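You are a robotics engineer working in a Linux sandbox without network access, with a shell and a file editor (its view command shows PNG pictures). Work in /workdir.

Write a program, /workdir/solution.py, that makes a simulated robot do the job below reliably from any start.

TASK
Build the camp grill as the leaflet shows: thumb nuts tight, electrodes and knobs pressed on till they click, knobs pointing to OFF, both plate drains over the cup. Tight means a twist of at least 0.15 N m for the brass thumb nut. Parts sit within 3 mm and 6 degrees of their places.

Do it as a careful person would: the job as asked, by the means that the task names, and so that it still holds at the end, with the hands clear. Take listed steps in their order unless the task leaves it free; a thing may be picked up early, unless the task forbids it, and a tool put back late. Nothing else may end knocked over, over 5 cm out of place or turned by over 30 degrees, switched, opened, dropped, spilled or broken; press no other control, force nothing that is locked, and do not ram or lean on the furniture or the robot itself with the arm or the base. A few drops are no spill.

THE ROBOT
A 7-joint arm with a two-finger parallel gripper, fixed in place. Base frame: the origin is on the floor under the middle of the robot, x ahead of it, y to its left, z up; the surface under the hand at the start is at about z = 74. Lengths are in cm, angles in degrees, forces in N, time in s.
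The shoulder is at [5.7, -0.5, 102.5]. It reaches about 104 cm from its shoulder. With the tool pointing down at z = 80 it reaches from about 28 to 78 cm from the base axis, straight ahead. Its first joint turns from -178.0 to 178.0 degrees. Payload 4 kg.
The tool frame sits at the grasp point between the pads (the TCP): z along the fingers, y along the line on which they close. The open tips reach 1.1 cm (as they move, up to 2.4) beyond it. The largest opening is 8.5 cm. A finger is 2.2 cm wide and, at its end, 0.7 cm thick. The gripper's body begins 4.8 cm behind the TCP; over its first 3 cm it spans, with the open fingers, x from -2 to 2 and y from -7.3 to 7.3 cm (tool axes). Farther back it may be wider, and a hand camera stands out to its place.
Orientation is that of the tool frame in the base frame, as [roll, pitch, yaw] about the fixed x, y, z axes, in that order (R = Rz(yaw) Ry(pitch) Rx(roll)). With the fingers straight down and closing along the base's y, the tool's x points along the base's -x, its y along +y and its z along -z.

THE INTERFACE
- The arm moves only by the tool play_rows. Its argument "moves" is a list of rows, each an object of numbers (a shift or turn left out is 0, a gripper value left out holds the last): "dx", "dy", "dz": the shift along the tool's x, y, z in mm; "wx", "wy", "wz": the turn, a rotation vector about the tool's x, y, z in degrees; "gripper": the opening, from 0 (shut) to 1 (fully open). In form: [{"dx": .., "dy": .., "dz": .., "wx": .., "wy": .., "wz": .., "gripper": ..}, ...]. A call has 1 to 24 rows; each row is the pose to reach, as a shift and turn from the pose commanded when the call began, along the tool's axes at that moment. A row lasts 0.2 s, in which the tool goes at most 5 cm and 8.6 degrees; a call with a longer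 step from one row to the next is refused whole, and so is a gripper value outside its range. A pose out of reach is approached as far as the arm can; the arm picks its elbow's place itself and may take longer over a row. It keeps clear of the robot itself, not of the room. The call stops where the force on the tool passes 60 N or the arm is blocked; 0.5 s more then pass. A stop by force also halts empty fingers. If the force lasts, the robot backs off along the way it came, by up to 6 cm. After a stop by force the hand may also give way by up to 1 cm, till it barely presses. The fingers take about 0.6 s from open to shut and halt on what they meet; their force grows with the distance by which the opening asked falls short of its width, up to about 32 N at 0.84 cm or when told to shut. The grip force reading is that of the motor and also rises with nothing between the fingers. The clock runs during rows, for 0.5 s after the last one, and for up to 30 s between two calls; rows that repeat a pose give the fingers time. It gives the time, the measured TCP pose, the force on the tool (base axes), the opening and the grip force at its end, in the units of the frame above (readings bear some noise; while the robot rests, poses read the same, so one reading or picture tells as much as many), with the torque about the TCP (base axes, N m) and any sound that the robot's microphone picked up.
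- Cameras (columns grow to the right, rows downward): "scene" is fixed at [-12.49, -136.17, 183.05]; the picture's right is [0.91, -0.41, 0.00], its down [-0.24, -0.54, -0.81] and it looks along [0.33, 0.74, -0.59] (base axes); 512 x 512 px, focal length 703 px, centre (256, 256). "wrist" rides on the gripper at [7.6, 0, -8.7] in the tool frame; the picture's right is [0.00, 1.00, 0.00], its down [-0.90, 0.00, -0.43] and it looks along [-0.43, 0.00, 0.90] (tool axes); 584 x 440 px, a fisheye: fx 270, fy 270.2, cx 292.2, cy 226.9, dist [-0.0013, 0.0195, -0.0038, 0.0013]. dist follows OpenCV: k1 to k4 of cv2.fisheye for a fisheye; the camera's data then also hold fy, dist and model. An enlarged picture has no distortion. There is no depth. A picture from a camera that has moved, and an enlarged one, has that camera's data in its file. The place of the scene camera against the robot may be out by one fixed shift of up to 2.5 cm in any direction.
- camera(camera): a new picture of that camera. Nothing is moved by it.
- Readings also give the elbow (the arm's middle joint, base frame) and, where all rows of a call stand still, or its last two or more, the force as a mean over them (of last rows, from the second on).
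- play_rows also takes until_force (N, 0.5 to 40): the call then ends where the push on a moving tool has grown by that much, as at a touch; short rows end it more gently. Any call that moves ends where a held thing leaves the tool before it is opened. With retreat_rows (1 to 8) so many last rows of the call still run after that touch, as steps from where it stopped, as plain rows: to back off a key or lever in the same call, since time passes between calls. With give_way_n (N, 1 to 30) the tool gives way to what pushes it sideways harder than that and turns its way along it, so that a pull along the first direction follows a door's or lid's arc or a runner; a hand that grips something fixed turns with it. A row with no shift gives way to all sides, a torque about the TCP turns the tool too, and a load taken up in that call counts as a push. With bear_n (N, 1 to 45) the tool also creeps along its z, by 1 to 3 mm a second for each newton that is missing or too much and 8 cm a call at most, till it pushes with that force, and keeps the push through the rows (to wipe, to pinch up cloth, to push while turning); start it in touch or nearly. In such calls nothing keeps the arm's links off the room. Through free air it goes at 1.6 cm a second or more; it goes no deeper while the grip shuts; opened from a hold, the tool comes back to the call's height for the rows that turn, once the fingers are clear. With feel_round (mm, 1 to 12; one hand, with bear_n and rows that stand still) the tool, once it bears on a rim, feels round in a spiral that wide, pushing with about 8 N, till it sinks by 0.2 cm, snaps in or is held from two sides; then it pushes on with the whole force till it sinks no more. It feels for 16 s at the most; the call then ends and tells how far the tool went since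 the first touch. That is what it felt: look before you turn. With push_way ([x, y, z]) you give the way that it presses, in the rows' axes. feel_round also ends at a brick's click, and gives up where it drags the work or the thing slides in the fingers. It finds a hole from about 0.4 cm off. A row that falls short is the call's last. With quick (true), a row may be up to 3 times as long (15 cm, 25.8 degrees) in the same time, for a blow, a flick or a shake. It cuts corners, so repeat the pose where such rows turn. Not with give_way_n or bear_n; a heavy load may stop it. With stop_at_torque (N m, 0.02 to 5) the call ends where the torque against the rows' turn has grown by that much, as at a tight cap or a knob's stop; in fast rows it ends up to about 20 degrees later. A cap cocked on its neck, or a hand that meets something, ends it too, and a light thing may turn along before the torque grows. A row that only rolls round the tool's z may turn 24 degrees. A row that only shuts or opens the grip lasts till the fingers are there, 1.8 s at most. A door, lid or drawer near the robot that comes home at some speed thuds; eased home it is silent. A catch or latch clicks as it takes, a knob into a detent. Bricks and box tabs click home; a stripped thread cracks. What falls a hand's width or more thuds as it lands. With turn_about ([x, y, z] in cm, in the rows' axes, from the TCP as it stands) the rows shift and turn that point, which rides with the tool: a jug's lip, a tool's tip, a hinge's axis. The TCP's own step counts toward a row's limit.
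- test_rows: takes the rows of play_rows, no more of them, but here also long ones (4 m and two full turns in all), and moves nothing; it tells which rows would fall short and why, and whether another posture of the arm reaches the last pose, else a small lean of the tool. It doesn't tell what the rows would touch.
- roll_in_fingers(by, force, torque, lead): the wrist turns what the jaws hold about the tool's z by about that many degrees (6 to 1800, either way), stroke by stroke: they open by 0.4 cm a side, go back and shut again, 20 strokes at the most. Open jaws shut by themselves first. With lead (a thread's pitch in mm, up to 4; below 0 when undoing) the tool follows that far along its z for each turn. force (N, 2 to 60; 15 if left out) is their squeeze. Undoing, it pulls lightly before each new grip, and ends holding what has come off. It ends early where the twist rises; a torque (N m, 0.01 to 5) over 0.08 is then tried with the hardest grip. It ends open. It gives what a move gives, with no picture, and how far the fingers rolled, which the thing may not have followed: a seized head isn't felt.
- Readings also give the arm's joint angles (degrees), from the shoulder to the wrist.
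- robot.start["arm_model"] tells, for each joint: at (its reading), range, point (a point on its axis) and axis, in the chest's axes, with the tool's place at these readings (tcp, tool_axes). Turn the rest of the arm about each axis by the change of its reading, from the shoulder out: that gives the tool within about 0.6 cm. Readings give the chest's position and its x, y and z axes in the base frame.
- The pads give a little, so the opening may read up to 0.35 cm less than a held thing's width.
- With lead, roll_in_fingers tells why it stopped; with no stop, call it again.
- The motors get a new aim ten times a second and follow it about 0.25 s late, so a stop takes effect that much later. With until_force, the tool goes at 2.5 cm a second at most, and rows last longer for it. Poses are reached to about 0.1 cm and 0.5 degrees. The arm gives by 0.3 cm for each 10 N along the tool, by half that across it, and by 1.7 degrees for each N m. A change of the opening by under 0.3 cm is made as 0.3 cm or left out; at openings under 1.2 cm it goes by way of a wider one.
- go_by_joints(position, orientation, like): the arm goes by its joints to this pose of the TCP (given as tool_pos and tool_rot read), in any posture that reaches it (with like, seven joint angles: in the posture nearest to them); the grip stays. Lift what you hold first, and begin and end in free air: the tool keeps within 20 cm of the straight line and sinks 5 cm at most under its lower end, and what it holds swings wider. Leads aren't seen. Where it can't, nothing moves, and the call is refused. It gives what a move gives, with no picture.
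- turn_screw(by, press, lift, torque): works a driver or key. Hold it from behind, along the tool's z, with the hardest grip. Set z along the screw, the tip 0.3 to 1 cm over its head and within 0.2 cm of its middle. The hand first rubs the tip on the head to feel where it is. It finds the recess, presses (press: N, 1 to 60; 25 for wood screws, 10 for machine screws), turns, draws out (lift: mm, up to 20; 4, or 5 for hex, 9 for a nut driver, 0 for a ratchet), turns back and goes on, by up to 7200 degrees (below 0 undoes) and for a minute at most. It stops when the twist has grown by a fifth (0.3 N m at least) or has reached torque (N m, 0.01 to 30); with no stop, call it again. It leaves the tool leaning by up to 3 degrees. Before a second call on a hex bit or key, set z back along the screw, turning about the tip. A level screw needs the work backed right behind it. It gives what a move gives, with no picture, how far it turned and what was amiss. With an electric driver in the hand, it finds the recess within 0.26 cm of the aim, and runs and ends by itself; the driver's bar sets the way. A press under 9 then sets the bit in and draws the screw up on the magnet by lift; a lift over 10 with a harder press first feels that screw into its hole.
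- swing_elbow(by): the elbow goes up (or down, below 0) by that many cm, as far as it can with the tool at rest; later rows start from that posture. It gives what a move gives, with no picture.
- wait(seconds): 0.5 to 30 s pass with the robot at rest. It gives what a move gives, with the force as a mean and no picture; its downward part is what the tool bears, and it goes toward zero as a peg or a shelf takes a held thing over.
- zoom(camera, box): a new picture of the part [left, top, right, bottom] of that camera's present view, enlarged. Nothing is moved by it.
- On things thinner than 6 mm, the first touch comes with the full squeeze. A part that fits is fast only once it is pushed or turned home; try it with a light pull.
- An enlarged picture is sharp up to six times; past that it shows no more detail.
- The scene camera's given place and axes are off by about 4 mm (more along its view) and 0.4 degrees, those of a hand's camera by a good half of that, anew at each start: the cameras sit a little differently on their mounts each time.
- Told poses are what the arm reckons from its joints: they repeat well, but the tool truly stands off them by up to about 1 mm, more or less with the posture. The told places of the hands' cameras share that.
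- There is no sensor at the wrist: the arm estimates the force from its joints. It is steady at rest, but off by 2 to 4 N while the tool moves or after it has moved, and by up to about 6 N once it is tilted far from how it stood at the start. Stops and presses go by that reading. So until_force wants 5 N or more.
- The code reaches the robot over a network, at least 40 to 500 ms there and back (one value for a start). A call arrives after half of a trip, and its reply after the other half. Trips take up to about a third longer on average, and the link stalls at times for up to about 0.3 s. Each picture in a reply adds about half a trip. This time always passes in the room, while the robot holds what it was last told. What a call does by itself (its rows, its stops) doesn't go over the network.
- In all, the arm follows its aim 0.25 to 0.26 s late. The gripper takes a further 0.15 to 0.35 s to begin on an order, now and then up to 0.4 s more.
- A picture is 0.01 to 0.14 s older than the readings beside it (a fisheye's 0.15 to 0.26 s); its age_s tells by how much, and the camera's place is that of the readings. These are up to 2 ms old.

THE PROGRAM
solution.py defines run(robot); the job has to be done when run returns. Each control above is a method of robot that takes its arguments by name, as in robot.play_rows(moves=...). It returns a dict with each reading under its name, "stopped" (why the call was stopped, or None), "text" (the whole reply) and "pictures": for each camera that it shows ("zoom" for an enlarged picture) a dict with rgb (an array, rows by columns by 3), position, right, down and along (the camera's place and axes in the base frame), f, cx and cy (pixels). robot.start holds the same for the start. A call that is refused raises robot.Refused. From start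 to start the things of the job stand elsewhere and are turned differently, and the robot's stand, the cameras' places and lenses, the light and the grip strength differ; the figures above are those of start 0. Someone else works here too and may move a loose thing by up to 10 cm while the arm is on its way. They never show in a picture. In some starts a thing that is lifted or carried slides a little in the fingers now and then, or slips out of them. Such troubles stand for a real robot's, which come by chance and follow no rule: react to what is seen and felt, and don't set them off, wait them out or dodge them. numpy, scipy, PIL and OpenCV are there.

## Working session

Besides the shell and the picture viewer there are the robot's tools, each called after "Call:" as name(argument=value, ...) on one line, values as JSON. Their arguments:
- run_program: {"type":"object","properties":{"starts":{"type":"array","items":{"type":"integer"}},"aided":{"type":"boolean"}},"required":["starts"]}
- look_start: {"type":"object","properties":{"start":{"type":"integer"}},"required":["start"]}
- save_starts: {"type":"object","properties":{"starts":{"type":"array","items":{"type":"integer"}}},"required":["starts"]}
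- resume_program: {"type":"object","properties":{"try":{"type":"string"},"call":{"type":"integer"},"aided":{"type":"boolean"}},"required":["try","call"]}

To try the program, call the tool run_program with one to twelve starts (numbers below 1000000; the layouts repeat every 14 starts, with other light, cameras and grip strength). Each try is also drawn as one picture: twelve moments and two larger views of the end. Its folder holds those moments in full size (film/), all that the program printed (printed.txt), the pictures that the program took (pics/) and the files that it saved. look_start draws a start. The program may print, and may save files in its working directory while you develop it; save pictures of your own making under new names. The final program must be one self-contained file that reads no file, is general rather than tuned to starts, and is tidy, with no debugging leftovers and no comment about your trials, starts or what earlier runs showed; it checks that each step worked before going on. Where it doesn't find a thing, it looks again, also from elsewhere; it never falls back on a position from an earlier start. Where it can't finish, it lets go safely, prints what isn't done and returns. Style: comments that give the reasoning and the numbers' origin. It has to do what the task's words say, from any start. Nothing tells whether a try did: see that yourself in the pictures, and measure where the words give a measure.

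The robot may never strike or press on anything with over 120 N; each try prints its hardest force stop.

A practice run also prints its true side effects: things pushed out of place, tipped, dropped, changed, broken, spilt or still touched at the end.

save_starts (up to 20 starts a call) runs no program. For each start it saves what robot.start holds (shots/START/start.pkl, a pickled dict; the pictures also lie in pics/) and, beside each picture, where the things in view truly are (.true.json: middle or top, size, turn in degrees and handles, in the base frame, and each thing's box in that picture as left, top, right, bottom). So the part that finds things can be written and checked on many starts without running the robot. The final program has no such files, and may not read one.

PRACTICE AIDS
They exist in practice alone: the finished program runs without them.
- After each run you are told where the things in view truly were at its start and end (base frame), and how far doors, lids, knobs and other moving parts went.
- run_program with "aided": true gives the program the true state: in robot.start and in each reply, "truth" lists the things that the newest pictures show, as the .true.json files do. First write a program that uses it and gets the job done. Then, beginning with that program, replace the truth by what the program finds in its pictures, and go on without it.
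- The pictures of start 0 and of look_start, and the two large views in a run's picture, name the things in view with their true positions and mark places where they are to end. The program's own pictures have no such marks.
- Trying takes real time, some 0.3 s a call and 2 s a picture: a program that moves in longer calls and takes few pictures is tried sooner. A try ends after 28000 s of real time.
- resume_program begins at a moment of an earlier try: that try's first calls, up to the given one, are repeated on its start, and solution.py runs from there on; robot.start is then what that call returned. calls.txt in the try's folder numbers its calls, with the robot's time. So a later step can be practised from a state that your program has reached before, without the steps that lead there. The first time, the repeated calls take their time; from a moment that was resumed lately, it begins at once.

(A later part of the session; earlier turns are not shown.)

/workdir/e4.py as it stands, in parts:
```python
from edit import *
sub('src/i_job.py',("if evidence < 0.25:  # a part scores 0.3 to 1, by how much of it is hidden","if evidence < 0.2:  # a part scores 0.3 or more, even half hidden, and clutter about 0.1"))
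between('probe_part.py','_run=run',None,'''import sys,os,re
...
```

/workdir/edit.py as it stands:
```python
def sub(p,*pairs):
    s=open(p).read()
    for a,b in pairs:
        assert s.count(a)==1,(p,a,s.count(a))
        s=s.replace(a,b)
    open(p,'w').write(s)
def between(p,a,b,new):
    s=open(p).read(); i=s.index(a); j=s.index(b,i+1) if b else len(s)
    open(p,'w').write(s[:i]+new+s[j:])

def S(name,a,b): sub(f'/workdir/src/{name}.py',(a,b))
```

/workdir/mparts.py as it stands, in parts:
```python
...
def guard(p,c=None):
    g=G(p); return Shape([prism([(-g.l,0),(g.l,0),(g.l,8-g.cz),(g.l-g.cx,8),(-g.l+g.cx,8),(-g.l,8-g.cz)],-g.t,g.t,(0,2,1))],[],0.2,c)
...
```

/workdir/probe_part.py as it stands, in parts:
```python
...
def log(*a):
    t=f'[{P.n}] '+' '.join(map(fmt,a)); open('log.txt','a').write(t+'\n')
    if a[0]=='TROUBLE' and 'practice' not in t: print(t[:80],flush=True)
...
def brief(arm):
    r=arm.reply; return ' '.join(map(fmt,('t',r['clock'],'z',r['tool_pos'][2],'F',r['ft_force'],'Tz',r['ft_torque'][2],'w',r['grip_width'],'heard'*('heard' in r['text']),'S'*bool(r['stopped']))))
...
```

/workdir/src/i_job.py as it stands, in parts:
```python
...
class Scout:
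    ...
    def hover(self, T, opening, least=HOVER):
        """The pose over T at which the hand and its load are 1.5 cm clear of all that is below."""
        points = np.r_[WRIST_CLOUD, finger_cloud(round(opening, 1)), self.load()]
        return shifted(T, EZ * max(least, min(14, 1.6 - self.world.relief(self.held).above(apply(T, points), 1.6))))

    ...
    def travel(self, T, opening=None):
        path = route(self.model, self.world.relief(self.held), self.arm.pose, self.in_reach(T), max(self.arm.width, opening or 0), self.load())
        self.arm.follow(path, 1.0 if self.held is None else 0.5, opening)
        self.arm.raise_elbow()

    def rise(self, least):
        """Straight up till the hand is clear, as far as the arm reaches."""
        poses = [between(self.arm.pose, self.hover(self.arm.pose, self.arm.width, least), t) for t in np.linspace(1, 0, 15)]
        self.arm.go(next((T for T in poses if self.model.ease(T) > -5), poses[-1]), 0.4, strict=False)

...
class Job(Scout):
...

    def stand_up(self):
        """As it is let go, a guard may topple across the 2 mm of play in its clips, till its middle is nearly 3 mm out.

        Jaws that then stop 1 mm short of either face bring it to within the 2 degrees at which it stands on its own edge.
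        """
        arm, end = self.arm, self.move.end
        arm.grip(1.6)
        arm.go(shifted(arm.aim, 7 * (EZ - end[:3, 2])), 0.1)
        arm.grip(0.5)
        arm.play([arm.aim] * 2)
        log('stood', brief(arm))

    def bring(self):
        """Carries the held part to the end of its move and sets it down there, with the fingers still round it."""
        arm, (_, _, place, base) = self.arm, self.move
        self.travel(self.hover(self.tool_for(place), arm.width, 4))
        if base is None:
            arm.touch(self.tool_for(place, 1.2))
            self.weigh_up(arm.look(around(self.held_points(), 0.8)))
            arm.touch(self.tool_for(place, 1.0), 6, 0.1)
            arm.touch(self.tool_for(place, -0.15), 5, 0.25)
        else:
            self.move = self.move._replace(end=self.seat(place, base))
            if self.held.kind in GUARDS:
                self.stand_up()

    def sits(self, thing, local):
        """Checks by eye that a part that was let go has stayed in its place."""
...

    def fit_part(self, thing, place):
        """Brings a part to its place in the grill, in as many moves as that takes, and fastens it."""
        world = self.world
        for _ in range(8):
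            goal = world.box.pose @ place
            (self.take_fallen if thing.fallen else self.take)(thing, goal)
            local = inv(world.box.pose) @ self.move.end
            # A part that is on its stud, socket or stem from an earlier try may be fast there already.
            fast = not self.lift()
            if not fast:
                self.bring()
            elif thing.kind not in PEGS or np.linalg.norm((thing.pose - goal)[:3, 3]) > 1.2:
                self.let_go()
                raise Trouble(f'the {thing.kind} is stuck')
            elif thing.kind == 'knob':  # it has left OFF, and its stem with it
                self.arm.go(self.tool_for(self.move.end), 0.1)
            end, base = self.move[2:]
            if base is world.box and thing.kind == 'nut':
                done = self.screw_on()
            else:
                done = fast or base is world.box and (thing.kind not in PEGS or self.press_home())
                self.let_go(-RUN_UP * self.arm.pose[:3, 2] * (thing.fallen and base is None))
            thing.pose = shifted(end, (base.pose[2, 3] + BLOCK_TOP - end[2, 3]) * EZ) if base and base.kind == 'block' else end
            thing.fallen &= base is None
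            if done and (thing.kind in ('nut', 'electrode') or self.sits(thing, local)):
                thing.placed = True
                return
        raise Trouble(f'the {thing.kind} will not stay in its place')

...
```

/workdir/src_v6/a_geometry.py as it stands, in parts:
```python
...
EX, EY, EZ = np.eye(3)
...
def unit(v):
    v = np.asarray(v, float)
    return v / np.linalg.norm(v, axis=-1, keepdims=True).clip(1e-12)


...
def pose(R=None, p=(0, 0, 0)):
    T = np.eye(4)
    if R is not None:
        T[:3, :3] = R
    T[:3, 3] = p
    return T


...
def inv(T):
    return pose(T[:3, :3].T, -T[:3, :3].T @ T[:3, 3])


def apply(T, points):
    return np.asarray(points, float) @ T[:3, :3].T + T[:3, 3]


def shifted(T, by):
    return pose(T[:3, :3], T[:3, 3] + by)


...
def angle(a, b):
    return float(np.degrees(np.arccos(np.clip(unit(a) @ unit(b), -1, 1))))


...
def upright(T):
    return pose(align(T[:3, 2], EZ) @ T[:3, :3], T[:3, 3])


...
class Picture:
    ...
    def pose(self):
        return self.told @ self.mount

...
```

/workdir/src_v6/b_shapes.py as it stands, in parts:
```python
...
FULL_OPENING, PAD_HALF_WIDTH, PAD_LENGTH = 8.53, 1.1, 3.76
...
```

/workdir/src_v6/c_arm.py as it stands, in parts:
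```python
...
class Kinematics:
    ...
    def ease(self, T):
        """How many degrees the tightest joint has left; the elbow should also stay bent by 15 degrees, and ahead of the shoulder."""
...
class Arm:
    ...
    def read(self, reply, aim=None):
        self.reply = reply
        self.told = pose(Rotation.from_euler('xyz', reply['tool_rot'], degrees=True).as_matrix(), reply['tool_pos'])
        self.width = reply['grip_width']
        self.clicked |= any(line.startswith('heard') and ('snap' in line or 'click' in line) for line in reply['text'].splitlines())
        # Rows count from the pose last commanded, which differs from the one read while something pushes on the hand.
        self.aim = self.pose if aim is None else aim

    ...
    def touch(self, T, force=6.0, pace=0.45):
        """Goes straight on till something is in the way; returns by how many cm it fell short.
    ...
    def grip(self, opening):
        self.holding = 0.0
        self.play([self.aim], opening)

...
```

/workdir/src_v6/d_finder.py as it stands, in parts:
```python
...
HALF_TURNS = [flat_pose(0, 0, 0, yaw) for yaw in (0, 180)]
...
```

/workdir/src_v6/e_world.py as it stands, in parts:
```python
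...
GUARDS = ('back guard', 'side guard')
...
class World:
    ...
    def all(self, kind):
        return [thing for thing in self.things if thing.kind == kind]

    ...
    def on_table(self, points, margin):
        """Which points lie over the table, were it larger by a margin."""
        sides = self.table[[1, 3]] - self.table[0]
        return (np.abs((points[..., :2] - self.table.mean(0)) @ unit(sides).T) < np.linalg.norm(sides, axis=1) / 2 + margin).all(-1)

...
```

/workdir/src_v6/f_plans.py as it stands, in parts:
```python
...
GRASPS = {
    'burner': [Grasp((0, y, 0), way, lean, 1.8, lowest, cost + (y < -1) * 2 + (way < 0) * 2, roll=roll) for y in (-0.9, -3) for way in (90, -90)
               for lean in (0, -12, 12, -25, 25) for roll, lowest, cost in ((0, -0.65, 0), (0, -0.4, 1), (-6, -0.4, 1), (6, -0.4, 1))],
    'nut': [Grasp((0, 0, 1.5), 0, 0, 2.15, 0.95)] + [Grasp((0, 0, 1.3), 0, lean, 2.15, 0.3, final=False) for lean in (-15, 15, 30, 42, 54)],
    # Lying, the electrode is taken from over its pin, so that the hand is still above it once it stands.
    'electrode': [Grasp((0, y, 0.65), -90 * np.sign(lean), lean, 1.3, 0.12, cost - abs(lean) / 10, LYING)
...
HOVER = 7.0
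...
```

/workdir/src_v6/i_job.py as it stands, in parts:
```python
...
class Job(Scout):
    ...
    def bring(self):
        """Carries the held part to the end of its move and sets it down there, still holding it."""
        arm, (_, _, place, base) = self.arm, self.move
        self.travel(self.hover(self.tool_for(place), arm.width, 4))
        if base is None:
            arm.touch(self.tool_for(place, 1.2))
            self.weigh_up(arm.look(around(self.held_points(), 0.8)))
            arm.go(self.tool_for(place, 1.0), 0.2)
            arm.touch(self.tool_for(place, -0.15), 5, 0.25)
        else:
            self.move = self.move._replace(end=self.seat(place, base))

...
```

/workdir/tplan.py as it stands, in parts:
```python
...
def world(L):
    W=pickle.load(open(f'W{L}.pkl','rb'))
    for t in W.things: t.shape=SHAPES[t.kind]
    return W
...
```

```bash
cd /workdir && for s in 16 19 21 24; do grep -E "landed|check|TRUE|TROUBLE|stood" runs/043_start$s/log.txt | cut -c1-130; done
```

```text
[44] landed 0.01 (0.04 0.03) t 107.60 z 86.44 F (-1.10 0.00 0.50) Tz 0.00 w 0.29  S
[48] stood t 112.00 z 86.44 F (-0.70 -0.10 0.40) Tz -0.01 w 0.61  
[54] check back guard (-0.01 -0.09 0.05) (0.40 0.32 0.03) 0.87
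[54]   TRUE ((back (-0.17 12.13) 1)) meant ((-0.00 -1.00 0.00) (0.00 0.00 1.00))
[70] landed 0.06 (-0.00 0.02) t 153.70 z 86.39 F (-0.30 -0.10 1.00) Tz -0.07 w 0.29  S
[74] stood t 158.10 z 86.39 F (-0.50 -0.40 0.50) Tz -0.04 w 0.61  
[80] check side guard (-0.01 -0.05 0.07) (-0.31 0.12 0.08) 0.78
[80]   TRUE ((side (16.06 2.56) 0)) meant ((-1.00 0.00 0.00) (0.00 0.00 1.00))
[95] landed 0.03 (0.04 0.01) t 196.30 z 86.64 F (1.20 -0.50 1.30) Tz -0.03 w 0.29  S
[99] stood t 200.70 z 86.64 F (0.90 -0.80 0.60) Tz -0.07 w 0.61  
[105] check side guard (-0.09 0.05 0.12) (0.57 0.06 0.12) 0.82
[105]   TRUE ((side (-16.10 2.25) 0)) meant ((-1.00 -0.00 0.00) (0.00 0.00 1.00))
[45] landed 0.09 (-0.02 0.02) t 104.00 z 86.64 F (1.40 -3.30 1.50) Tz 0.20 w 0.27  S
[49] stood t 108.30 z 86.65 F (1.10 -3.30 1.10) Tz 0.23 w 0.61  
[55] check back guard (0.06 0.10 0.08) (-0.29 -0.64 -0.03) 0.83
[55]   TRUE ((back (0.07 12.13) 1)) meant ((0.00 1.00 0.00) (0.00 0.00 1.00))
[72] landed 0.06 (-0.02 -0.04) t 150.20 z 86.66 F (-1.50 0.90 2.20) Tz 0.06 w 0.27  S
[76] stood t 154.50 z 86.66 F (-1.40 0.70 1.70) Tz 0.07 w 0.61  
[83] check side guard (0.01 -0.04 0.06) (1.21 -0.06 0.04) 0.83
[83]   TRUE ((side (-16.12 2.49) 1)) meant ((1.00 0.00 0.00) (0.00 0.00 1.00))
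[100] landed -0.02 (0.04 -0.01) t 198.80 z 86.63 F (0.20 -1.70 2.60) Tz 0.13 w 0.27  S
[104] stood t 203.50 z 86.66 F (0.70 0.20 0.60) Tz 0.17 w 0.61  
[112] check side guard (-0.09 -0.08 -0.02) (-1.02 0.33 0.03) 0.85
[112]   TRUE ((side (15.85 2.38) 4)) meant ((-1.00 -0.00 -0.05) (-0.05 -0.00 1.00))
[44] landed 0.09 (0.01 -0.02) t 111.80 z 86.43 F (-0.20 1.20 2.40) Tz 0.08 w 0.27  S
[48] stood t 116.50 z 86.43 F (0.30 1.30 2.20) Tz 0.07 w 0.41  
[54] check back guard (-0.04 -0.03 0.02) (-0.06 0.14 -0.00) 0.89
[54]   TRUE ((back (-0.04 12.03) 0)) meant ((0.00 -1.00 0.00) (0.00 0.00 1.00))
[69] landed 0.29 (0.07 0.03) t 155.70 z 86.71 F (2.10 1.00 3.60) Tz 0.03 w 0.27  S
[73] stood t 160.40 z 86.71 F (2.10 1.10 3.30) Tz 0.04 w 0.41  
[79] check side guard (0.06 0.06 0.02) (4.50 0.22 0.01) 0.77
[79]   TRUE ((side (-15.81 2.50) 5)) meant ((-1.00 -0.00 0.00) (0.00 0.00 1.00))
[95] landed 0.02 (0.06 -0.01) t 204.10 z 86.49 F (-0.10 -1.40 3.30) Tz 0.23 w 0.27  S
[99] stood t 208.50 z 86.50 F (0.00 -0.50 3.10) Tz 0.17 w 0.41  
[105] check side guard (-0.00 -0.06 -0.00) (0.97 0.48 -0.08) 0.82
[105]   TRUE ((side (16.06 2.53) 1)) meant ((-1.00 0.00 0.00) (0.00 0.00 1.00))
[44] landed 2.00 (0.08 -0.00) t 105.20 z 88.46 F (-0.90 -0.90 1.90) Tz -0.07 w 0.28  S
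[50] landed 2.00 (0.07 -0.05) t 115.30 z 88.45 F (-2.90 0.90 0.30) Tz 0.09 w 0.28  S
[56] landed 0.07 (0.07 0.01) t 127.30 z 86.49 F (-3.00 1.10 1.70) Tz -0.06 w 0.28  S
[60] stood t 131.60 z 86.49 F (-2.80 1.30 1.60) Tz -0.07 w 0.60  
[67] check back guard (0.02 0.01 0.03) (-2.23 0.11 0.06) 0.74
[67]   TRUE ((back (-0.07 11.85) 2)) meant ((0.00 -1.00 0.00) (0.00 0.00 1.00))
[83] landed 0.04 (0.01 -0.01) t 175.60 z 86.46 F (-3.00 0.00 -0.50) Tz 0.02 w 0.28  S
[87] stood t 179.60 z 86.46 F (-2.80 -0.10 -0.60) Tz 0.03 w 0.60  
[93] check side guard (-0.05 -0.22 0.10) (-0.39 0.23 0.06) 0.79
[93]   TRUE ((side (16.17 2.40) 1)) meant ((-1.00 0.00 0.00) (0.00 0.00 1.00))
[113] landed 0.10 (0.02 0.03) t 231.60 z 86.73 F (-1.60 1.00 2.20) Tz 0.01 w 0.28  S
[117] stood t 235.80 z 86.73 F (-1.50 1.10 1.70) Tz 0.00 w 0.60  
[123] check side guard (0.01 0.05 0.04) (-0.53 0.05 -0.11) 0.81
[123]   TRUE ((side (-16.13 2.62) 1)) meant ((-1.00 -0.00 0.00) (0.00 0.00 1.00))
```

```bash
cd /workdir && cat > /tmp/e.py <<'EOF'
from edit import *
import re
s=open('src/i_job.py').read()
a=s.index("    def stand_up(self):"); b=s.index("    def bring(self):")
open('src/i_job.py','w').write(s[:a]+s[b:])
S('i_job', """            if self.held.kind in GUARDS:
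                self.stand_up()
""", "")
S('i_job', "sets it down there, with the fingers still round it.", "sets it down there, still holding it.")
S('i_job', """    def fit_part(self, thing, place):
""", """    def stands(self, guard, local):
        \"\"\"The same check for a guard, which is also stood up if it has toppled across the 2 mm of play in its clips.

        Toppled, its middle is nearly 3 mm out. Jaws that stop just short of its faces bring its top back over its foot.
        \"\"\"
        for _ in range(4):
            if not self.sits(guard, local):
                return False
            if angle(guard.pose[:3, 2], EZ) < 2.8:
                break
            end, lean = self.world.box.pose @ local, guard.pose[:3, 2] * (1, 1, 0)
            T = shifted(end @ self.move.grasp.pose, 7 * (EZ - end[:3, 2]) - 0.13 * unit(lean))
            self.travel(self.hover(T, FULL_OPENING, 4), 2.6)
            if self.arm.touch(T) < 0.3:
                self.arm.grip(0.45)
                log('stood', brief(self.arm))
                self.arm.grip(2.6)
            self.rise(4)
        return True

    def fit_part(self, thing, place):
""")
S('i_job', """            if done and (thing.kind in ('nut', 'electrode') or self.sits(thing, local)):""",
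"""            if done and (thing.kind in ('nut', 'electrode') or (self.stands if thing.kind in GUARDS else self.sits)(thing, local)):""")
EOF
PYTHONPATH=.:$PYTHONPATH python3 /tmp/e.py && python3 build.py dev "{'*':('9','')}"; grep -n "def shift" -A12 src/e_world.py
```

```text
2667 lines
130:    def shift(self, base, T):
131-        """Moves the box with what is fitted to it, or the rack with its guards."""
132-        for thing in self.riders(base) + [base]:
133-            thing.pose = T @ inv(base.pose) @ thing.pose
134-
135-    def on_table(self, points, margin):
136-        """Which points lie over the table, were it larger by a margin."""
137-        sides = self.table[[1, 3]] - self.table[0]
138-        return (np.abs((points[..., :2] - self.table.mean(0)) @ unit(sides).T) < np.linalg.norm(sides, axis=1) / 2 + margin).all(-1)
139-
140-    def relief(self, *without):
141-        return Relief([thing for thing in self.things if thing not in without], self.edge)
142-
```

Call:
run_program(starts=[17,19,21,26], aided=true)

```text
start 17: the program ran to its end; ended at 431 s after 214 calls; force stops 0; side effects: cg guard block on the floor; cg guard0 on the floor; cg guard1 on the floor; cg guard back on the floor; picture: runs/044_start17/film.png
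truly, at the start (base frame, cm): green fire box middle [43.6, 23.7, 77.7], turned -93.0 degrees; burner tube middle [33.8, 53.9, 75.5], turned 173.0 degrees; heat tent middle [30.9, 1.1, 75.1], turned -96.0 degrees; flat cooking plate middle [56.0, 52.1, 75.3], turned -103.0 degrees; burner tube middle [24.7, 25.5, 74.9], turned -14.0 degrees; heat tent middle [29.7, -9.0, 75.1], turned -68.0 degrees; ribbed cooking plate middle [49.0, -4.2, 75.3], turned -96.0 degrees; side wind guard middle [38.5, 78.4, 78.6], turned -17.0 degrees; side wind guard middle [37.5, 75.1, 78.6], turned -17.0 degrees; back wind guard middle [36.4, 71.8, 78.6], turned -17.0 degrees; drip cup middle [25.9, 62.2, 75.8], turned 167.0 degrees; brass thumb nut middle [63.3, 9.9, 75.0], turned -58.0 degrees; spark electrode middle [25.2, -18.8, 74.6], turned -135.0 degrees; grey gas knob middle [43.7, -32.2, 75.4], turned 123.0 degrees; brass thumb nut middle [50.2, -17.8, 75.0], turned 152.0 degrees; spark electrode middle [71.0, -2.3, 74.6], turned 93.0 degrees
truly, at the end (base frame, cm): green fire box middle [43.6, 23.7, 77.7], turned -93.0 degrees; burner tube middle [33.8, 53.9, 75.5], turned 173.0 degrees; heat tent middle [30.9, 1.1, 75.1], turned -96.0 degrees; flat cooking plate middle [56.0, 52.1, 75.3], turned -103.0 degrees; burner tube middle [24.7, 25.5, 74.9], turned -14.0 degrees; heat tent middle [29.7, -9.0, 75.1], turned -68.0 degrees; ribbed cooking plate middle [49.0, -4.2, 75.3], turned -96.0 degrees; side wind guard middle [16.0, 69.0, 0.1], turned -75.0 degrees; side wind guard middle [12.5, 64.6, 0.4], turned -75.0 degrees; back wind guard middle [12.2, 75.7, 0.4], turned 12.0 degrees; drip cup middle [25.9, 62.2, 75.8], turned 167.0 degrees; spark electrode middle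 [25.2, -18.8, 74.6], turned -135.0 degrees; grey gas knob middle [43.7, -32.2, 75.4], turned 123.0 degrees; spark electrode middle [71.0, -2.3, 74.6], turned 93.0 degrees; grey gas knob middle [31.2, -19.6, 75.4], turned -155.0 degrees; burner block middle [36.4, 55.2, 74.7], turned -97.0 degrees
[42] TROUBLE the back guard is not where it was t 110.50 z 90.26 F (-2.50 -0.70 
[50] TROUBLE the back guard is not where it was t 121.40 z 93.73 F (-2.10 -1.20 
[90] TROUBLE the back guard is not where it was t 184.10 z 92.77 F (-1.60 -2.20 
[197] TROUBLE the fingers missed the back guard t 404.00 z 82.19 F (-1.90 -1.30 
GAVE UP wind guards in their clips the fingers missed the back guard
[202] TROUBLE the rack is not where it was t 413.00 z 83.86 F (-3.70 -1.90 -0.40
[206] TROUBLE the rack is not where it was t 418.90 z 83.75 F (-5.10 -2.30 -1.10
[210] TROUBLE the rack is not where it was t 424.90 z 85.18 F (-4.50 -1.60 -1.70
[214] TROUBLE the rack is not where it was t 430.80 z 85.14 F (-2.20 -2.20 0.80)
Traceback (most recent call last):
  File "solution.py", line 2664, in run
    try: tolerant(P,chance) if only else _run(P)
         ~~~~~~~~^^^^^^^^^^
  File "solution.py", line 2656, in tolerant
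    if job.rack_home is not None: job.persist((),job.return_rack)
                                  ~~~~~~~~~~~^^^^^^^^^^^^^^^^^^^^
  File "solution.py", line 2518, in persist
    return action(*arguments)
  File "solution.py", line 2478, in return_rack
    self.slide(rack, way_home(self.world, self.model, rack, self.rack_home))
    ~~~~~~~~~~^^^^^^^^^^^^^^^^^^^^^^^^^^^^^^^^^^^^^^^^^^^^^^^^^^^^^^^^^^^^^^
  File "solution.py", line 2463, in slide
    self.inspect(rack)
    ~~~~~~~~~~~~^^^^^^
  File "solution.py", line 2126, in inspect
    raise Trouble(f'the {thing.kind} is not where it was')
<run_path>.Trouble: the rack is not where it was
calls 214 real 496 cpu 100

start 19: the program ran to its end; ended at 214 s after 108 calls; force stops 0; side effects: none; picture: runs/044_start19/film.png
truly, at the start (base frame, cm): green fire box middle [44.1, 39.0, 77.7], turned 41.0 degrees; burner tube middle [12.2, 41.0, 75.5], turned -141.0 degrees; heat tent middle [47.9, 9.5, 75.1], turned -65.0 degrees; flat cooking plate middle [28.1, 60.3, 75.3], turned 38.0 degrees; burner tube middle [16.0, 44.2, 75.5], turned -141.0 degrees; heat tent middle [56.7, 2.9, 75.1], turned -39.0 degrees; ribbed cooking plate middle [64.3, 19.1, 75.3], turned 130.0 degrees; side wind guard middle [12.1, 76.4, 78.6], turned 27.0 degrees; side wind guard middle [13.7, 73.3, 78.6], turned 27.0 degrees; back wind guard middle [15.3, 70.2, 78.6], turned 27.0 degrees; drip cup middle [0.0, 61.6, 75.8], turned 148.0 degrees; brass thumb nut middle [88.2, 28.9, 75.0], turned -55.0 degrees; spark electrode middle [72.3, 30.6, 74.6], turned -89.0 degrees; grey gas knob middle [76.8, -7.0, 75.4], turned -68.0 degrees; brass thumb nut middle [61.8, 32.6, 75.0], turned 89.0 degrees; spark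 electrode middle [63.4, -5.0, 74.6], turned 136.0 degrees
truly, at the end (base frame, cm): green fire box middle [44.1, 39.0, 77.7], turned 41.0 degrees; burner tube middle [12.2, 41.0, 75.5], turned -141.0 degrees; heat tent middle [47.9, 9.5, 75.1], turned -65.0 degrees; flat cooking plate middle [28.1, 60.3, 75.3], turned 38.0 degrees; burner tube middle [16.0, 44.2, 75.5], turned -141.0 degrees; heat tent middle [56.7, 2.9, 75.1], turned -39.0 degrees; ribbed cooking plate middle [64.3, 19.1, 75.3], turned 130.0 degrees; side wind guard middle [54.7, 51.5, 82.0], turned 131.0 degrees; side wind guard middle [30.5, 30.5, 82.0], turned -49.0 degrees; back wind guard middle [36.3, 48.2, 82.0], turned 41.0 degrees; drip cup middle [0.0, 61.6, 75.8], turned 148.0 degrees; brass thumb nut middle [88.2, 28.9, 75.0], turned -55.0 degrees; spark electrode middle [72.3, 30.6, 74.6], turned -89.0 degrees; grey gas knob middle [76.8, -7.0, 75.4], turned -68.0 degrees; brass thumb nut middle [61.8, 32.6, 75.0], turned 89.0 degrees; spark electrode middle [63.4, -5.0, 74.6], turned 136.0 degrees
calls 108 real 233 cpu 28

start 21: the program ran to its end; ended at 217 s after 104 calls; force stops 0; side effects: none; picture: runs/044_start21/film.png
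truly, at the start (base frame, cm): green fire box middle [48.2, 1.7, 77.7], turned -94.0 degrees; burner tube middle [31.3, 12.1, 74.9], turned -178.0 degrees; heat tent middle [36.9, -21.5, 75.1], turned -79.0 degrees; flat cooking plate middle [56.4, 29.4, 75.3], turned -96.0 degrees; burner tube middle [36.1, 51.4, 74.9], turned -116.0 degrees; heat tent middle [34.7, -33.2, 75.1], turned 172.0 degrees; ribbed cooking plate middle [56.1, -25.5, 75.3], turned -91.0 degrees; side wind guard middle [52.5, 48.2, 78.6], turned 0.0 degrees; side wind guard middle [52.5, 44.7, 78.6], turned 0.0 degrees; back wind guard middle [52.5, 41.2, 78.6], turned 0.0 degrees; drip cup middle [36.2, 39.2, 75.8], turned -45.0 degrees; brass thumb nut middle [61.4, -54.0, 75.0], turned -100.0 degrees; spark electrode middle [45.0, -49.1, 74.6], turned 99.0 degrees; grey gas knob middle [37.3, -44.4, 75.4], turned 82.0 degrees; brass thumb nut middle [40.8, -31.0, 75.0], turned 167.0 degrees; spark electrode middle [58.5, -49.5, 74.6], turned 140.0 degrees
truly, at the end (base frame, cm): green fire box middle [48.2, 1.7, 77.7], turned -94.0 degrees; burner tube middle [31.3, 12.1, 74.9], turned -178.0 degrees; heat tent middle [36.9, -21.5, 75.1], turned -79.0 degrees; flat cooking plate middle [56.4, 29.4, 75.3], turned -96.0 degrees; burner tube middle [36.1, 51.4, 74.9], turned -116.0 degrees; heat tent middle [34.7, -33.2, 75.1], turned 172.0 degrees; ribbed cooking plate middle [56.1, -25.5, 75.3], turned -91.0 degrees; side wind guard middle [49.5, -14.6, 82.0], turned -4.0 degrees; side wind guard middle [51.7, 17.5, 82.0], turned -4.0 degrees; back wind guard middle [60.3, 1.0, 82.0], turned 86.0 degrees; drip cup middle [36.2, 39.2, 75.8], turned -45.0 degrees; brass thumb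 nut middle [61.4, -54.0, 75.0], turned -100.0 degrees; spark electrode middle [45.0, -49.1, 74.6], turned 99.0 degrees; grey gas knob middle [37.3, -44.4, 75.4], turned 82.0 degrees; brass thumb nut middle [40.8, -31.0, 75.0], turned 167.0 degrees; spark electrode middle [58.5, -49.5, 74.6], turned 140.0 degrees
calls 104 real 225 cpu 27

start 26: the program ran to its end; ended at 97 s after 39 calls; force stops 0; side effects: none; picture: runs/044_start26/film.png
truly, at the start (base frame, cm): green fire box middle [42.8, 23.5, 77.7], turned -87.0 degrees; burner tube middle [28.8, 50.8, 75.5], turned -172.0 degrees; heat tent middle [30.3, 1.2, 75.1], turned -86.0 degrees; flat cooking plate middle [49.7, 53.9, 75.3], turned -93.0 degrees; burner tube middle [25.4, 27.9, 74.9], turned -4.0 degrees; heat tent middle [30.3, -16.8, 75.1], turned -147.0 degrees; ribbed cooking plate middle [48.3, -3.8, 75.3], turned -88.0 degrees; side wind guard middle [51.5, 76.4, 78.6], turned -24.0 degrees; side wind guard middle [50.0, 73.2, 78.6], turned -24.0 degrees; back wind guard middle [48.6, 70.0, 78.6], turned -24.0 degrees; drip cup middle [33.0, 65.9, 75.8], turned 106.0 degrees; brass thumb nut middle [59.3, -14.8, 75.0], turned -60.0 degrees; spark electrode middle [33.7, -8.4, 74.6], turned -27.0 degrees; grey gas knob middle [43.3, -29.4, 75.4], turned -107.0 degrees; brass thumb nut middle [63.8, -0.8, 75.0], turned 148.0 degrees; spark electrode middle [71.7, -19.9, 74.6], turned 84.0 degrees
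truly, at the end (base frame, cm): green fire box middle [42.8, 23.5, 77.7], turned -87.0 degrees; burner tube middle [28.8, 50.8, 75.5], turned -172.0 degrees; heat tent middle [30.3, 1.2, 75.1], turned -86.0 degrees; flat cooking plate middle [49.7, 53.9, 75.3], turned -93.0 degrees; burner tube middle [25.4, 27.9, 74.9], turned -4.0 degrees; heat tent middle [30.3, -16.8, 75.1], turned -147.0 degrees; ribbed cooking plate middle [48.3, -3.8, 75.3], turned -88.0 degrees; side wind guard middle [51.5, 76.4, 78.6], turned -24.0 degrees; side wind guard middle [50.0, 73.2, 78.6], turned -24.0 degrees; back wind guard middle [48.6, 70.0, 78.6], turned -24.0 degrees; drip cup middle [33.0, 65.9, 75.8], turned 106.0 degrees; brass thumb nut middle [59.3, -14.8, 75.0], turned -60.0 degrees; spark electrode middle [33.7, -8.4, 74.6], turned -27.0 degrees; grey gas knob middle [43.3, -29.4, 75.4], turned -107.0 degrees; brass thumb nut middle [63.8, -0.8, 75.0], turned 148.0 degrees; spark electrode middle [71.7, -19.9, 74.6], turned 84.0 degrees
[28] TROUBLE the rack cannot be brought into reach t 71.80 z 103.93 F (-0.90 0.8
[30] TROUBLE the rack cannot be brought into reach t 76.00 z 111.00 F (-0.60 0.1
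[32] TROUBLE the rack cannot be brought into reach t 80.20 z 118.07 F (0.20 0.70
[36] TROUBLE the rack cannot be brought into reach t 90.10 z 103.96 F (1.10 1.20
GAVE UP wind guards in their clips the rack cannot be brought into reach
calls 39 real 111 cpu 23
```

```bash
cd /workdir && sed -n '/^\[2[6-9]\]/p;/^\[3[0-9]\]/p;/^\[4[0-3]\]/p' runs/044_start17/log.txt | cut -c1-200; sed -n '/^\[3[3-9]\]/p' runs/044_start17/replies.txt | cut -c1-220; for s in 19 21; do grep -E "landed|check|TRUE|TROUBLE|stood" runs/044_start$s/log.txt | cut -c1-130; done; grep -h slid runs/03[6-9]*/log.txt | cut -c1-120
```

```text
[27] mount (0.18 0.15 -0.02) (0.03 0.04 0.04) pads (-0.12 0.01 0.00) 0.81 box (43.26 23.60 73.95) -92.66
[27] found leaflet (68.71 21.92) -89.31 0.60
[27] found ribbed plate (48.93 -4.37) -96.14 0.65
[27] found flat plate (55.86 51.94) -102.48 0.57
[27] found full rack (37.36 74.99) -16.98 0.21
[27] found tent (29.68 -9.19) 111.48 0.64
[27] found tent (30.84 0.95) 84.53 0.57
[27] found knob (43.59 -32.38) 123.96 0.50
[27] found knob (31.16 -19.74) -156.08 0.41
[27] found burner (24.71 25.42) -13.92 0.46
[27] found burner (33.70 53.75) 172.87 0.43
[27] found cup (25.85 62.05) 167.18 0.31
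[27] found block (41.94 -17.64) 179.91 0.58
[27] found nut (63.25 9.74) 0.11 0.49
[27] found nut (50.18 -17.94) 30.72 0.46
[27] found electrode (70.73 -2.14) -173.72 0.37
[27] found electrode (25.00 -19.14) -38.57 0.25
[27] found cradle (36.27 55.13) -7.31 0.06
[28] == wind guards in their clips 3
[30] fits (0.53) (1)
[30] inspect rack (-0.03 -0.28 0.00) (0.00 0.00 -0.39) 0.53
[33] down 0.08 (-0.08 -0.06 -0.08)
[34] width 1.60 36.70
[35] slid -0.06 t 98.90 z 76.88 F (-2.90 -1.30 -3.40) Tz -0.15 w 1.60  
[38] take back guard (1) (83.53 68.74 83.20 -12.32 -8.56 -55.19) -> (23.58 53.97 86.60 13.45 -6.63 63.76)
[42] fits (0.10) (1)
[42] inspect back guard (-1.11 -0.46 0.01) (-2.73 -1.50 -1.54) 0.10
[42] TROUBLE the back guard is not where it was t 110.50 z 90.26 F (-2.50 -0.70 -0.50) Tz -0.11 w 8.52  
[33] play_rows 2 {'until_force': 6.0} 89.00 (31.68 70.25 76.76) (180.00 -29.90 72.40) F (-4.30 -1.20 -2.00) T (0.11 -0.76 -0.12) w 2.52 J (66 59 -7 73 10 19 -4) ()
[34] play_rows 1 {} 90.30 (31.73 70.25 76.81) (180.00 -29.90 72.90) F (-2.70 -0.80 -0.40) T (-0.05 -0.69 -0.08) w 1.60 J (65 59 -7 73 10 19 -4) ()
[35] play_rows 23 {'until_force': 15} 98.90 (12.77 64.75 76.88) (-179.50 -29.60 117.70) F (-2.90 -1.30 -3.40) T (-0.22 -0.29 -0.15) w 1.60 J (55 59 -35 87 23 20 28) ()
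[36] play_rows 1 {} 100.10 (12.81 64.79 77.05) (-179.50 -30.10 117.70) F (-5.50 0.30 -2.90) T (-0.08 -0.53 -0.27) w 2.52 J (54 59 -36 88 23 19 28) (heard: thud, thud)
[37] play_rows 4 {} 101.60 (12.52 63.98 77.08) (-179.50 -30.10 117.70) F (-3.80 1.60 0.00) T (-0.46 -0.45 -0.17) w 2.52 J (54 58 -35 90 23 18 28) (heard: thud)
[38] play_rows 6 {} 103.90 (12.48 63.98 81.19) (-179.50 -30.10 117.70) F (-4.50 -1.50 -4.70) T (0.27 -0.39 -0.38) w 2.52 J (53 54 -38 89 22 22 27) ()
[39] play_rows 18 {} 108.60 (13.86 68.45 90.20) (180.00 -14.80 28.20) F (-1.90 -2.40 -1.30) T (0.22 -0.53 0.10) w 8.52 J (90 54 1 49 13 70 -64) ()
[45] landed 0.11 (0.06 0.01) t 103.00 z 86.65 F (0.80 -1.60 2.20) Tz 0.07 w 0.27  S
[51] check back guard (0.15 0.08 0.01) (0.25 0.05 0.18) 0.81
[51]   TRUE ((back (0.15 12.06) 0)) meant ((-0.00 1.00 0.00) (0.00 0.00 1.00))
[68] landed 0.02 (0.01 -0.06) t 144.50 z 86.68 F (-0.50 0.10 0.10) Tz 0.11 w 0.27  S
[75] check side guard (-0.01 0.03 0.01) (-1.91 0.06 -0.00) 0.77
[75]   TRUE ((side (-15.84 2.51) 2)) meant ((1.00 -0.00 0.00) (0.00 0.00 1.00))
[92] landed 0.02 (-0.03 0.04) t 190.40 z 86.62 F (-0.20 0.00 2.10) Tz 0.07 w 0.27  S
[98] check side guard (-0.00 -0.07 -0.00) (-0.20 0.07 0.04) 0.84
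[98]   TRUE ((side (15.92 2.46) 3)) meant ((-1.00 -0.00 -0.05) (-0.05 -0.00 1.00))
[101] stood t 203.30 z 86.67 F (1.40 -1.10 0.70) Tz 0.21 w 0.48  
[107] check side guard (0.02 -0.14 0.03) (3.77 0.03 0.03) 0.80
[107]   TRUE ((side (16.20 2.48) 2)) meant ((-1.00 -0.00 -0.05) (-0.05 -0.00 1.00))
[44] landed 1.01 (0.07 0.07) t 109.40 z 87.38 F (-1.80 0.00 1.40) Tz 0.12 w 0.27  S
[51] check back guard (0.06 -0.18 0.05) (-0.41 0.16 -0.03) 0.89
[51]   TRUE ((back (-0.15 12.12) 1)) meant ((0.00 -1.00 0.00) (0.00 0.00 1.00))
[66] landed 0.52 (-0.05 -0.04) t 148.90 z 87.01 F (1.60 -1.00 2.00) Tz 0.12 w 0.27  S
[72] check side guard (-0.05 -0.16 0.06) (0.45 0.39 0.07) 0.79
[72]   TRUE ((side (-16.01 2.39) 1)) meant ((-1.00 -0.00 0.00) (0.00 0.00 1.00))
[88] landed 0.16 (0.00 -0.00) t 192.10 z 86.55 F (-0.50 -1.40 1.40) Tz 0.16 w 0.27  S
[94] check side guard (-0.03 -0.03 0.09) (-4.52 0.03 0.01) 0.72
[94]   TRUE ((side (15.77 2.41) 4)) meant ((-1.00 0.00 0.00) (0.00 0.00 1.00))
[97] stood t 205.50 z 86.47 F (0.20 0.80 1.80) Tz 0.13 w 0.36  
[103] check side guard (-0.07 0.01 0.04) (1.97 0.25 -0.04) 0.79
[103]   TRUE ((side (16.17 2.43) 2)) meant ((-1.00 0.00 0.00) (0.00 0.00 1.00))
[411] slid -0.03 t 1036.10 z 76.90 F (2.20 0.10 0.20) Tz 0.07 w 1.58  
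[494] slid 0.06 t 1230.40 z 77.45 F (-0.40 -1.00 5.20) Tz -0.02 w 1.58  
[494] slid 0.04 t 1231.90 z 76.99 F (-1.50 0.40 -2.60) Tz -0.01 w 1.60  
[571] slid 0.03 t 1416.90 z 77.56 F (0.30 -2.30 -1.30) Tz 0.17 w 1.60  
[943] slid 0.04 t 2102.90 z 76.78 F (-2.50 -0.50 -1.30) Tz -0.08 w 1.60  
[1252] slid 0.06 t 2816.20 z 77.56 F (-3.30 -2.80 -0.60) Tz -0.05 w 1.60  
[429] slid 0.02 t 1030.80 z 76.98 F (3.20 0.10 -0.70) Tz 0.25 w 1.59  
[515] slid -0.07 t 1219.90 z 77.65 F (2.30 0.40 -0.10) Tz 0.16 w 1.59  
```

View /workdir/runs/044_start17/film.png

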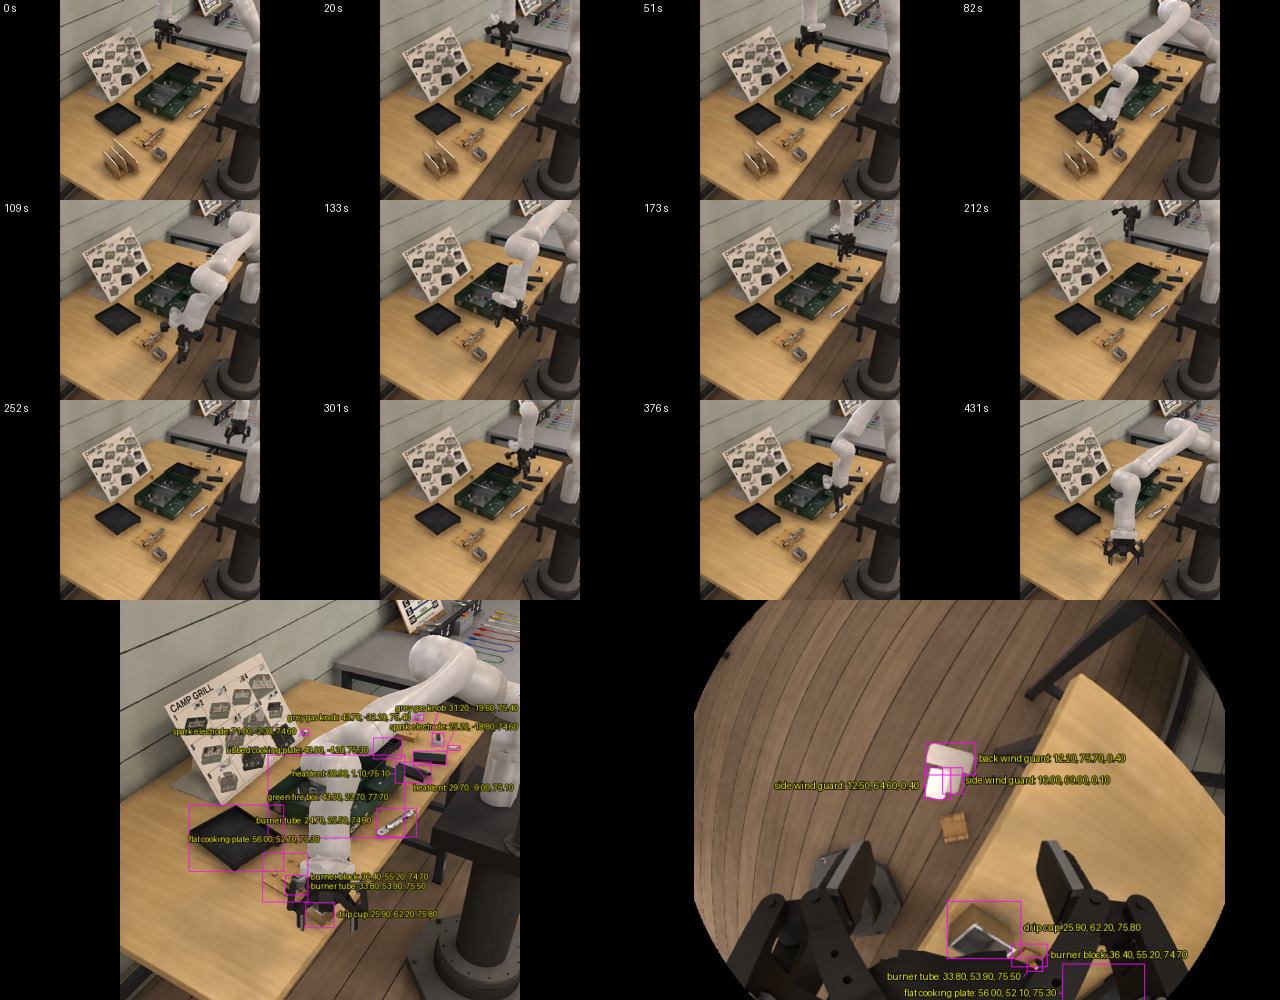

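```bash
cd /workdir && cat > /tmp/e.py <<'EOF'
from edit import *
S('f_plans', '''"""The shortest clear slide of the rack after which the hand reaches all of its guards, as a move."""''',
 '''"""The shortest clear slide that keeps the rack on the table and lets the hand reach all of its guards, as a move."""''')
S('f_plans', """        if all(any(model.ease(shifted(T @ inv(rack.pose) @ upright(guard.pose) @ half @ grasp.pose, HOVER * EZ)) > 0
                   for grasp in GRASPS[guard.kind][:3] for half in HALF_TURNS) for guard in guards[::-1]) and \\
""", """        if world.on_table(apply(T, rack.shape.corners), -1).all() and \\
                all(any(model.ease(shifted(T @ inv(rack.pose) @ upright(guard.pose) @ half @ grasp.pose, HOVER * EZ)) > 0
                        for grasp in GRASPS[guard.kind][:3] for half in HALF_TURNS) for guard in guards[::-1]) and \\
""")
S('i_job', "- 0.13 * unit(lean))", "- 0.07 * unit(lean))")
EOF
PYTHONPATH=.:$PYTHONPATH python3 /tmp/e.py && sed -n 1,135p src/e_world.py; cat tw.py; ls *.py
```

```text
# ---------------------------------------------------------------- what stands where, and what the hand may touch

def cloud(shape, spacing):
    """Points all over a shape, from the lines between the corners of each solid."""
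    points = []
    for solid in shape.solids:
        corners = solid.corners[::1 + len(solid.corners) // 40]
        shares = np.linspace(0, 1, int(2 * solid.radius / spacing) + 2)[:, None, None, None]
        points.append((corners[:, None] * shares + corners[None] * (1 - shares)).reshape(-1, 3))
    points = np.concatenate(points)
    cells, first = np.unique(np.floor(points / spacing), axis=0, return_index=True)
    return np.r_[points[first], shape.corners]


@functools.lru_cache(64)
def finger_cloud(opening):
    return cloud(Shape(hand_shape(opening).solids[1:], (), 5.0), 0.45)


@functools.lru_cache(16)
def thing_cloud(kind):
    return cloud(SHAPES[kind], 1.5)


WRIST_CLOUD = cloud(WRIST, 1.5)


class Relief:
    """The height of everything on the table, as maps in which the things are grown sideways by a few margins."""
    CELL, LOW, SIZE = 0.2, np.array([-60.0, -120.0]), (950, 1200)
    MARGINS = (0.8, 0.4, 0.0)

    def __init__(self, things, edge):
        self.level = level = edge[2, 3]
        heights = np.full(self.SIZE, level, np.float32)
        # In front of the table there is open air, but for the robot's stand, whose corners are 22 cm from its middle.
        air = apply(edge, [(-68, 0, 0), (68, 0, 0), (68, -45, 0), (-68, -45, 0)])
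        cv2.fillConvexPoly(heights, np.int32(self.cells(air)[:, ::-1]), level - 20)
        cv2.circle(heights, self.cells(np.zeros(2))[::-1].tolist(), round(28 / self.CELL), level, -1)
        for thing in things:
            for solid in thing.shape.solids:
                cells = (apply(thing.pose, solid.corners)[:, :2] - self.LOW) / self.CELL
                (i0, j0), (i1, j1) = np.clip([cells.min(0), cells.max(0) + 2], 0, self.SIZE).astype(int)
                normals = solid.planes[:, :3] @ thing.pose[:3, :3].T
                room = (normals @ thing.pose[:3, 3] - solid.planes[:, 3] + 0.03
                        - (self.LOW + self.CELL * np.mgrid[i0:i1, j0:j1].transpose(1, 2, 0)) @ normals[:, :2].T)
                slope = np.where(np.abs(normals[:, 2]) < 1e-4, 1e-4, normals[:, 2])
                top, bottom = (room / slope)[..., slope > 0].min(-1), (room / slope)[..., slope < 0].max(-1)
                heights[i0:i1, j0:j1] = np.maximum(heights[i0:i1, j0:j1], np.where(top > bottom, top, 0))
        self.maps = {margin: cv2.dilate(heights, cv2.getStructuringElement(cv2.MORPH_ELLIPSE, (2 * round(margin / self.CELL) + 1,) * 2))
                     for margin in (*self.MARGINS, 1.6)}

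    def cells(self, points):
        return np.clip(np.rint((points[..., :2] - self.LOW) / self.CELL), 0, np.subtract(self.SIZE, 1)).astype(int)

    def under(self, points, margin):
        cells = self.cells(points)
        return self.maps[margin][cells[..., 0], cells[..., 1]]

    def above(self, points, margin):
        """How far the lowest of these points is above what lies under it."""
        return float((points[:, 2] - self.under(points, margin)).min(initial=99))

    def room(self, T, opening):
        """The margin that the fingers have round them at this pose, or None where the hand would touch."""
        wrist = apply(T, WRIST_CLOUD)
        # The low wooden stands, up to 2 cm high, may be missing from the maps.
        if self.above(wrist[wrist[:, 2] < self.level + 2], 0.8) > 5 and self.above(wrist, 0.8) > 0.2:
            fingers = apply(T, finger_cloud(round(opening, 1)))
            return next((margin for margin in self.MARGINS if self.above(fingers, margin) > -0.02), None)


# What is on the table besides the box, the large things first: they are found most surely, and hide the others.
KIT = {'leaflet': 1, 'flat plate': 1, 'ribbed plate': 1, 'back guard': 1, 'side guard': 2, 'tent': 2, 'knob': 2, 'burner': 2, 'cup': 1,
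       'block': 1, 'nut': 2, 'electrode': 2, 'cradle': 1}
GUARDS = ('back guard', 'side guard')
# Under these scores, about a third of what the thing itself gets, a find is taken for clutter.
LIKELY = collections.defaultdict(lambda: 0.18, {'full rack': 0.06, 'side guard': 0.25, 'back guard': 0.25, 'knob': 0.1, 'cup': 0.08, 'nut': 0.12,
                                                'electrode': 0.12, 'cradle': 0.016})


class World:
    def __init__(self, box, wood, overview):
        self.box, self.level, self.wood = box, box.pose[2, 3], wood
        self.things = [box]
        self.misses = []  # places where a part was thought to be and was not
        self.lost = {}  # for each kind, where one of it was last known to be
        self.table = overview.table(box.middle)
        overview.keep_to(self.table)
        self.bare, self.plain = overview.bare_places()
        # The middle of the table's edge on the robot's side, with y inward.
        near_side = min((self.table + np.roll(self.table, 1, axis=0)) / 2, key=np.linalg.norm)
        self.edge = flat_pose(*near_side, self.level, heading(self.table.mean(0) - near_side) - 90)
        self.edge = fit(SHAPES['table edge'], self.edge, overview.pictures, in_axes(self.edge, [(0, 0.4, 0, 0, 0, 0), (0, 0, 0, 0, 0, 0.4)]))[0]

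    def all(self, kind):
        return [thing for thing in self.things if thing.kind == kind]

    def loose(self, kinds):
        return [thing for thing in self.things if thing.kind in kinds and not thing.placed]

    def lacks(self, kind):
        return KIT[kind] - len(self.all(kind))

    def doubt(self, thing):
        return sum(np.linalg.norm(thing.middle - miss) < 1.5 for miss in self.misses)

    def lose(self, thing):
        self.things.remove(thing)
        self.lost[thing.kind] = thing.middle

    def racked(self):
        return [guard for guard in self.loose(GUARDS) for rack in self.all('rack')
                if angle(guard.pose[:3, 2], EZ) < 10 and np.linalg.norm((guard.pose - rack.pose)[:3, 3]) < 5]

    def riders(self, base):
        return self.racked() if base.kind == 'rack' else [thing for thing in self.things if thing.placed and base is self.box]

    def assembly(self, base):
        """The box with all that is fitted to it, as one thing; in the end little of the box itself is left to see."""
        whole = Thing(base.kind, base.pose)
        whole.parts = self.riders(base) + [base]
        if whole.parts[1:]:
            whole.shape = Shape([Solid(apply(inv(base.pose) @ part.pose, solid.rings), solid.drawn)
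                                 for part in whole.parts for solid in part.shape.solids], (), 0.25)
        return whole

    def shift(self, base, T):
        """Moves the box with what is fitted to it, or the rack with its guards."""
        for thing in self.riders(base) + [base]:
            thing.pose = T @ inv(base.pose) @ thing.pose

    def on_table(self, points, margin):
from tright import *
def world_L(L):
    W=pickle.load(open(f'/workdir/W{L}.pkl','rb'))
    for t in W.things: t.shape=SHAPES[t.kind]; t.parts=[t]; t.fallen=False; t.mishaps=0
    return W,model_of(L)
anom.py
base.py
build.py
dev.py
drops.py
e1.py
e2.py
e3.py
e4.py
e5.py
e6.py
edit.py
harness.py
mbox.py
mont.py
mparts.py
old_kin.py
probe1.py
probe2.py
probe3.py
probe4.py
probe5.py
probe6.py
probe7.py
probe8.py
probe_drop.py
probe_part.py
solution.py
t.py
t0.py
t2.py
tfake.py
tfind.py
tfits.py
tguard.py
tlast.py
tmap.py
tplan.py
track.py
tri.py
tright.py
troute.py
tsearch.py
tsight.py
tsr.py
tsurv.py
tsurv2.py
tsurv3.py
ttab.py
ttow.py
ttow2.py
tw.py
view.py
vs.py
```

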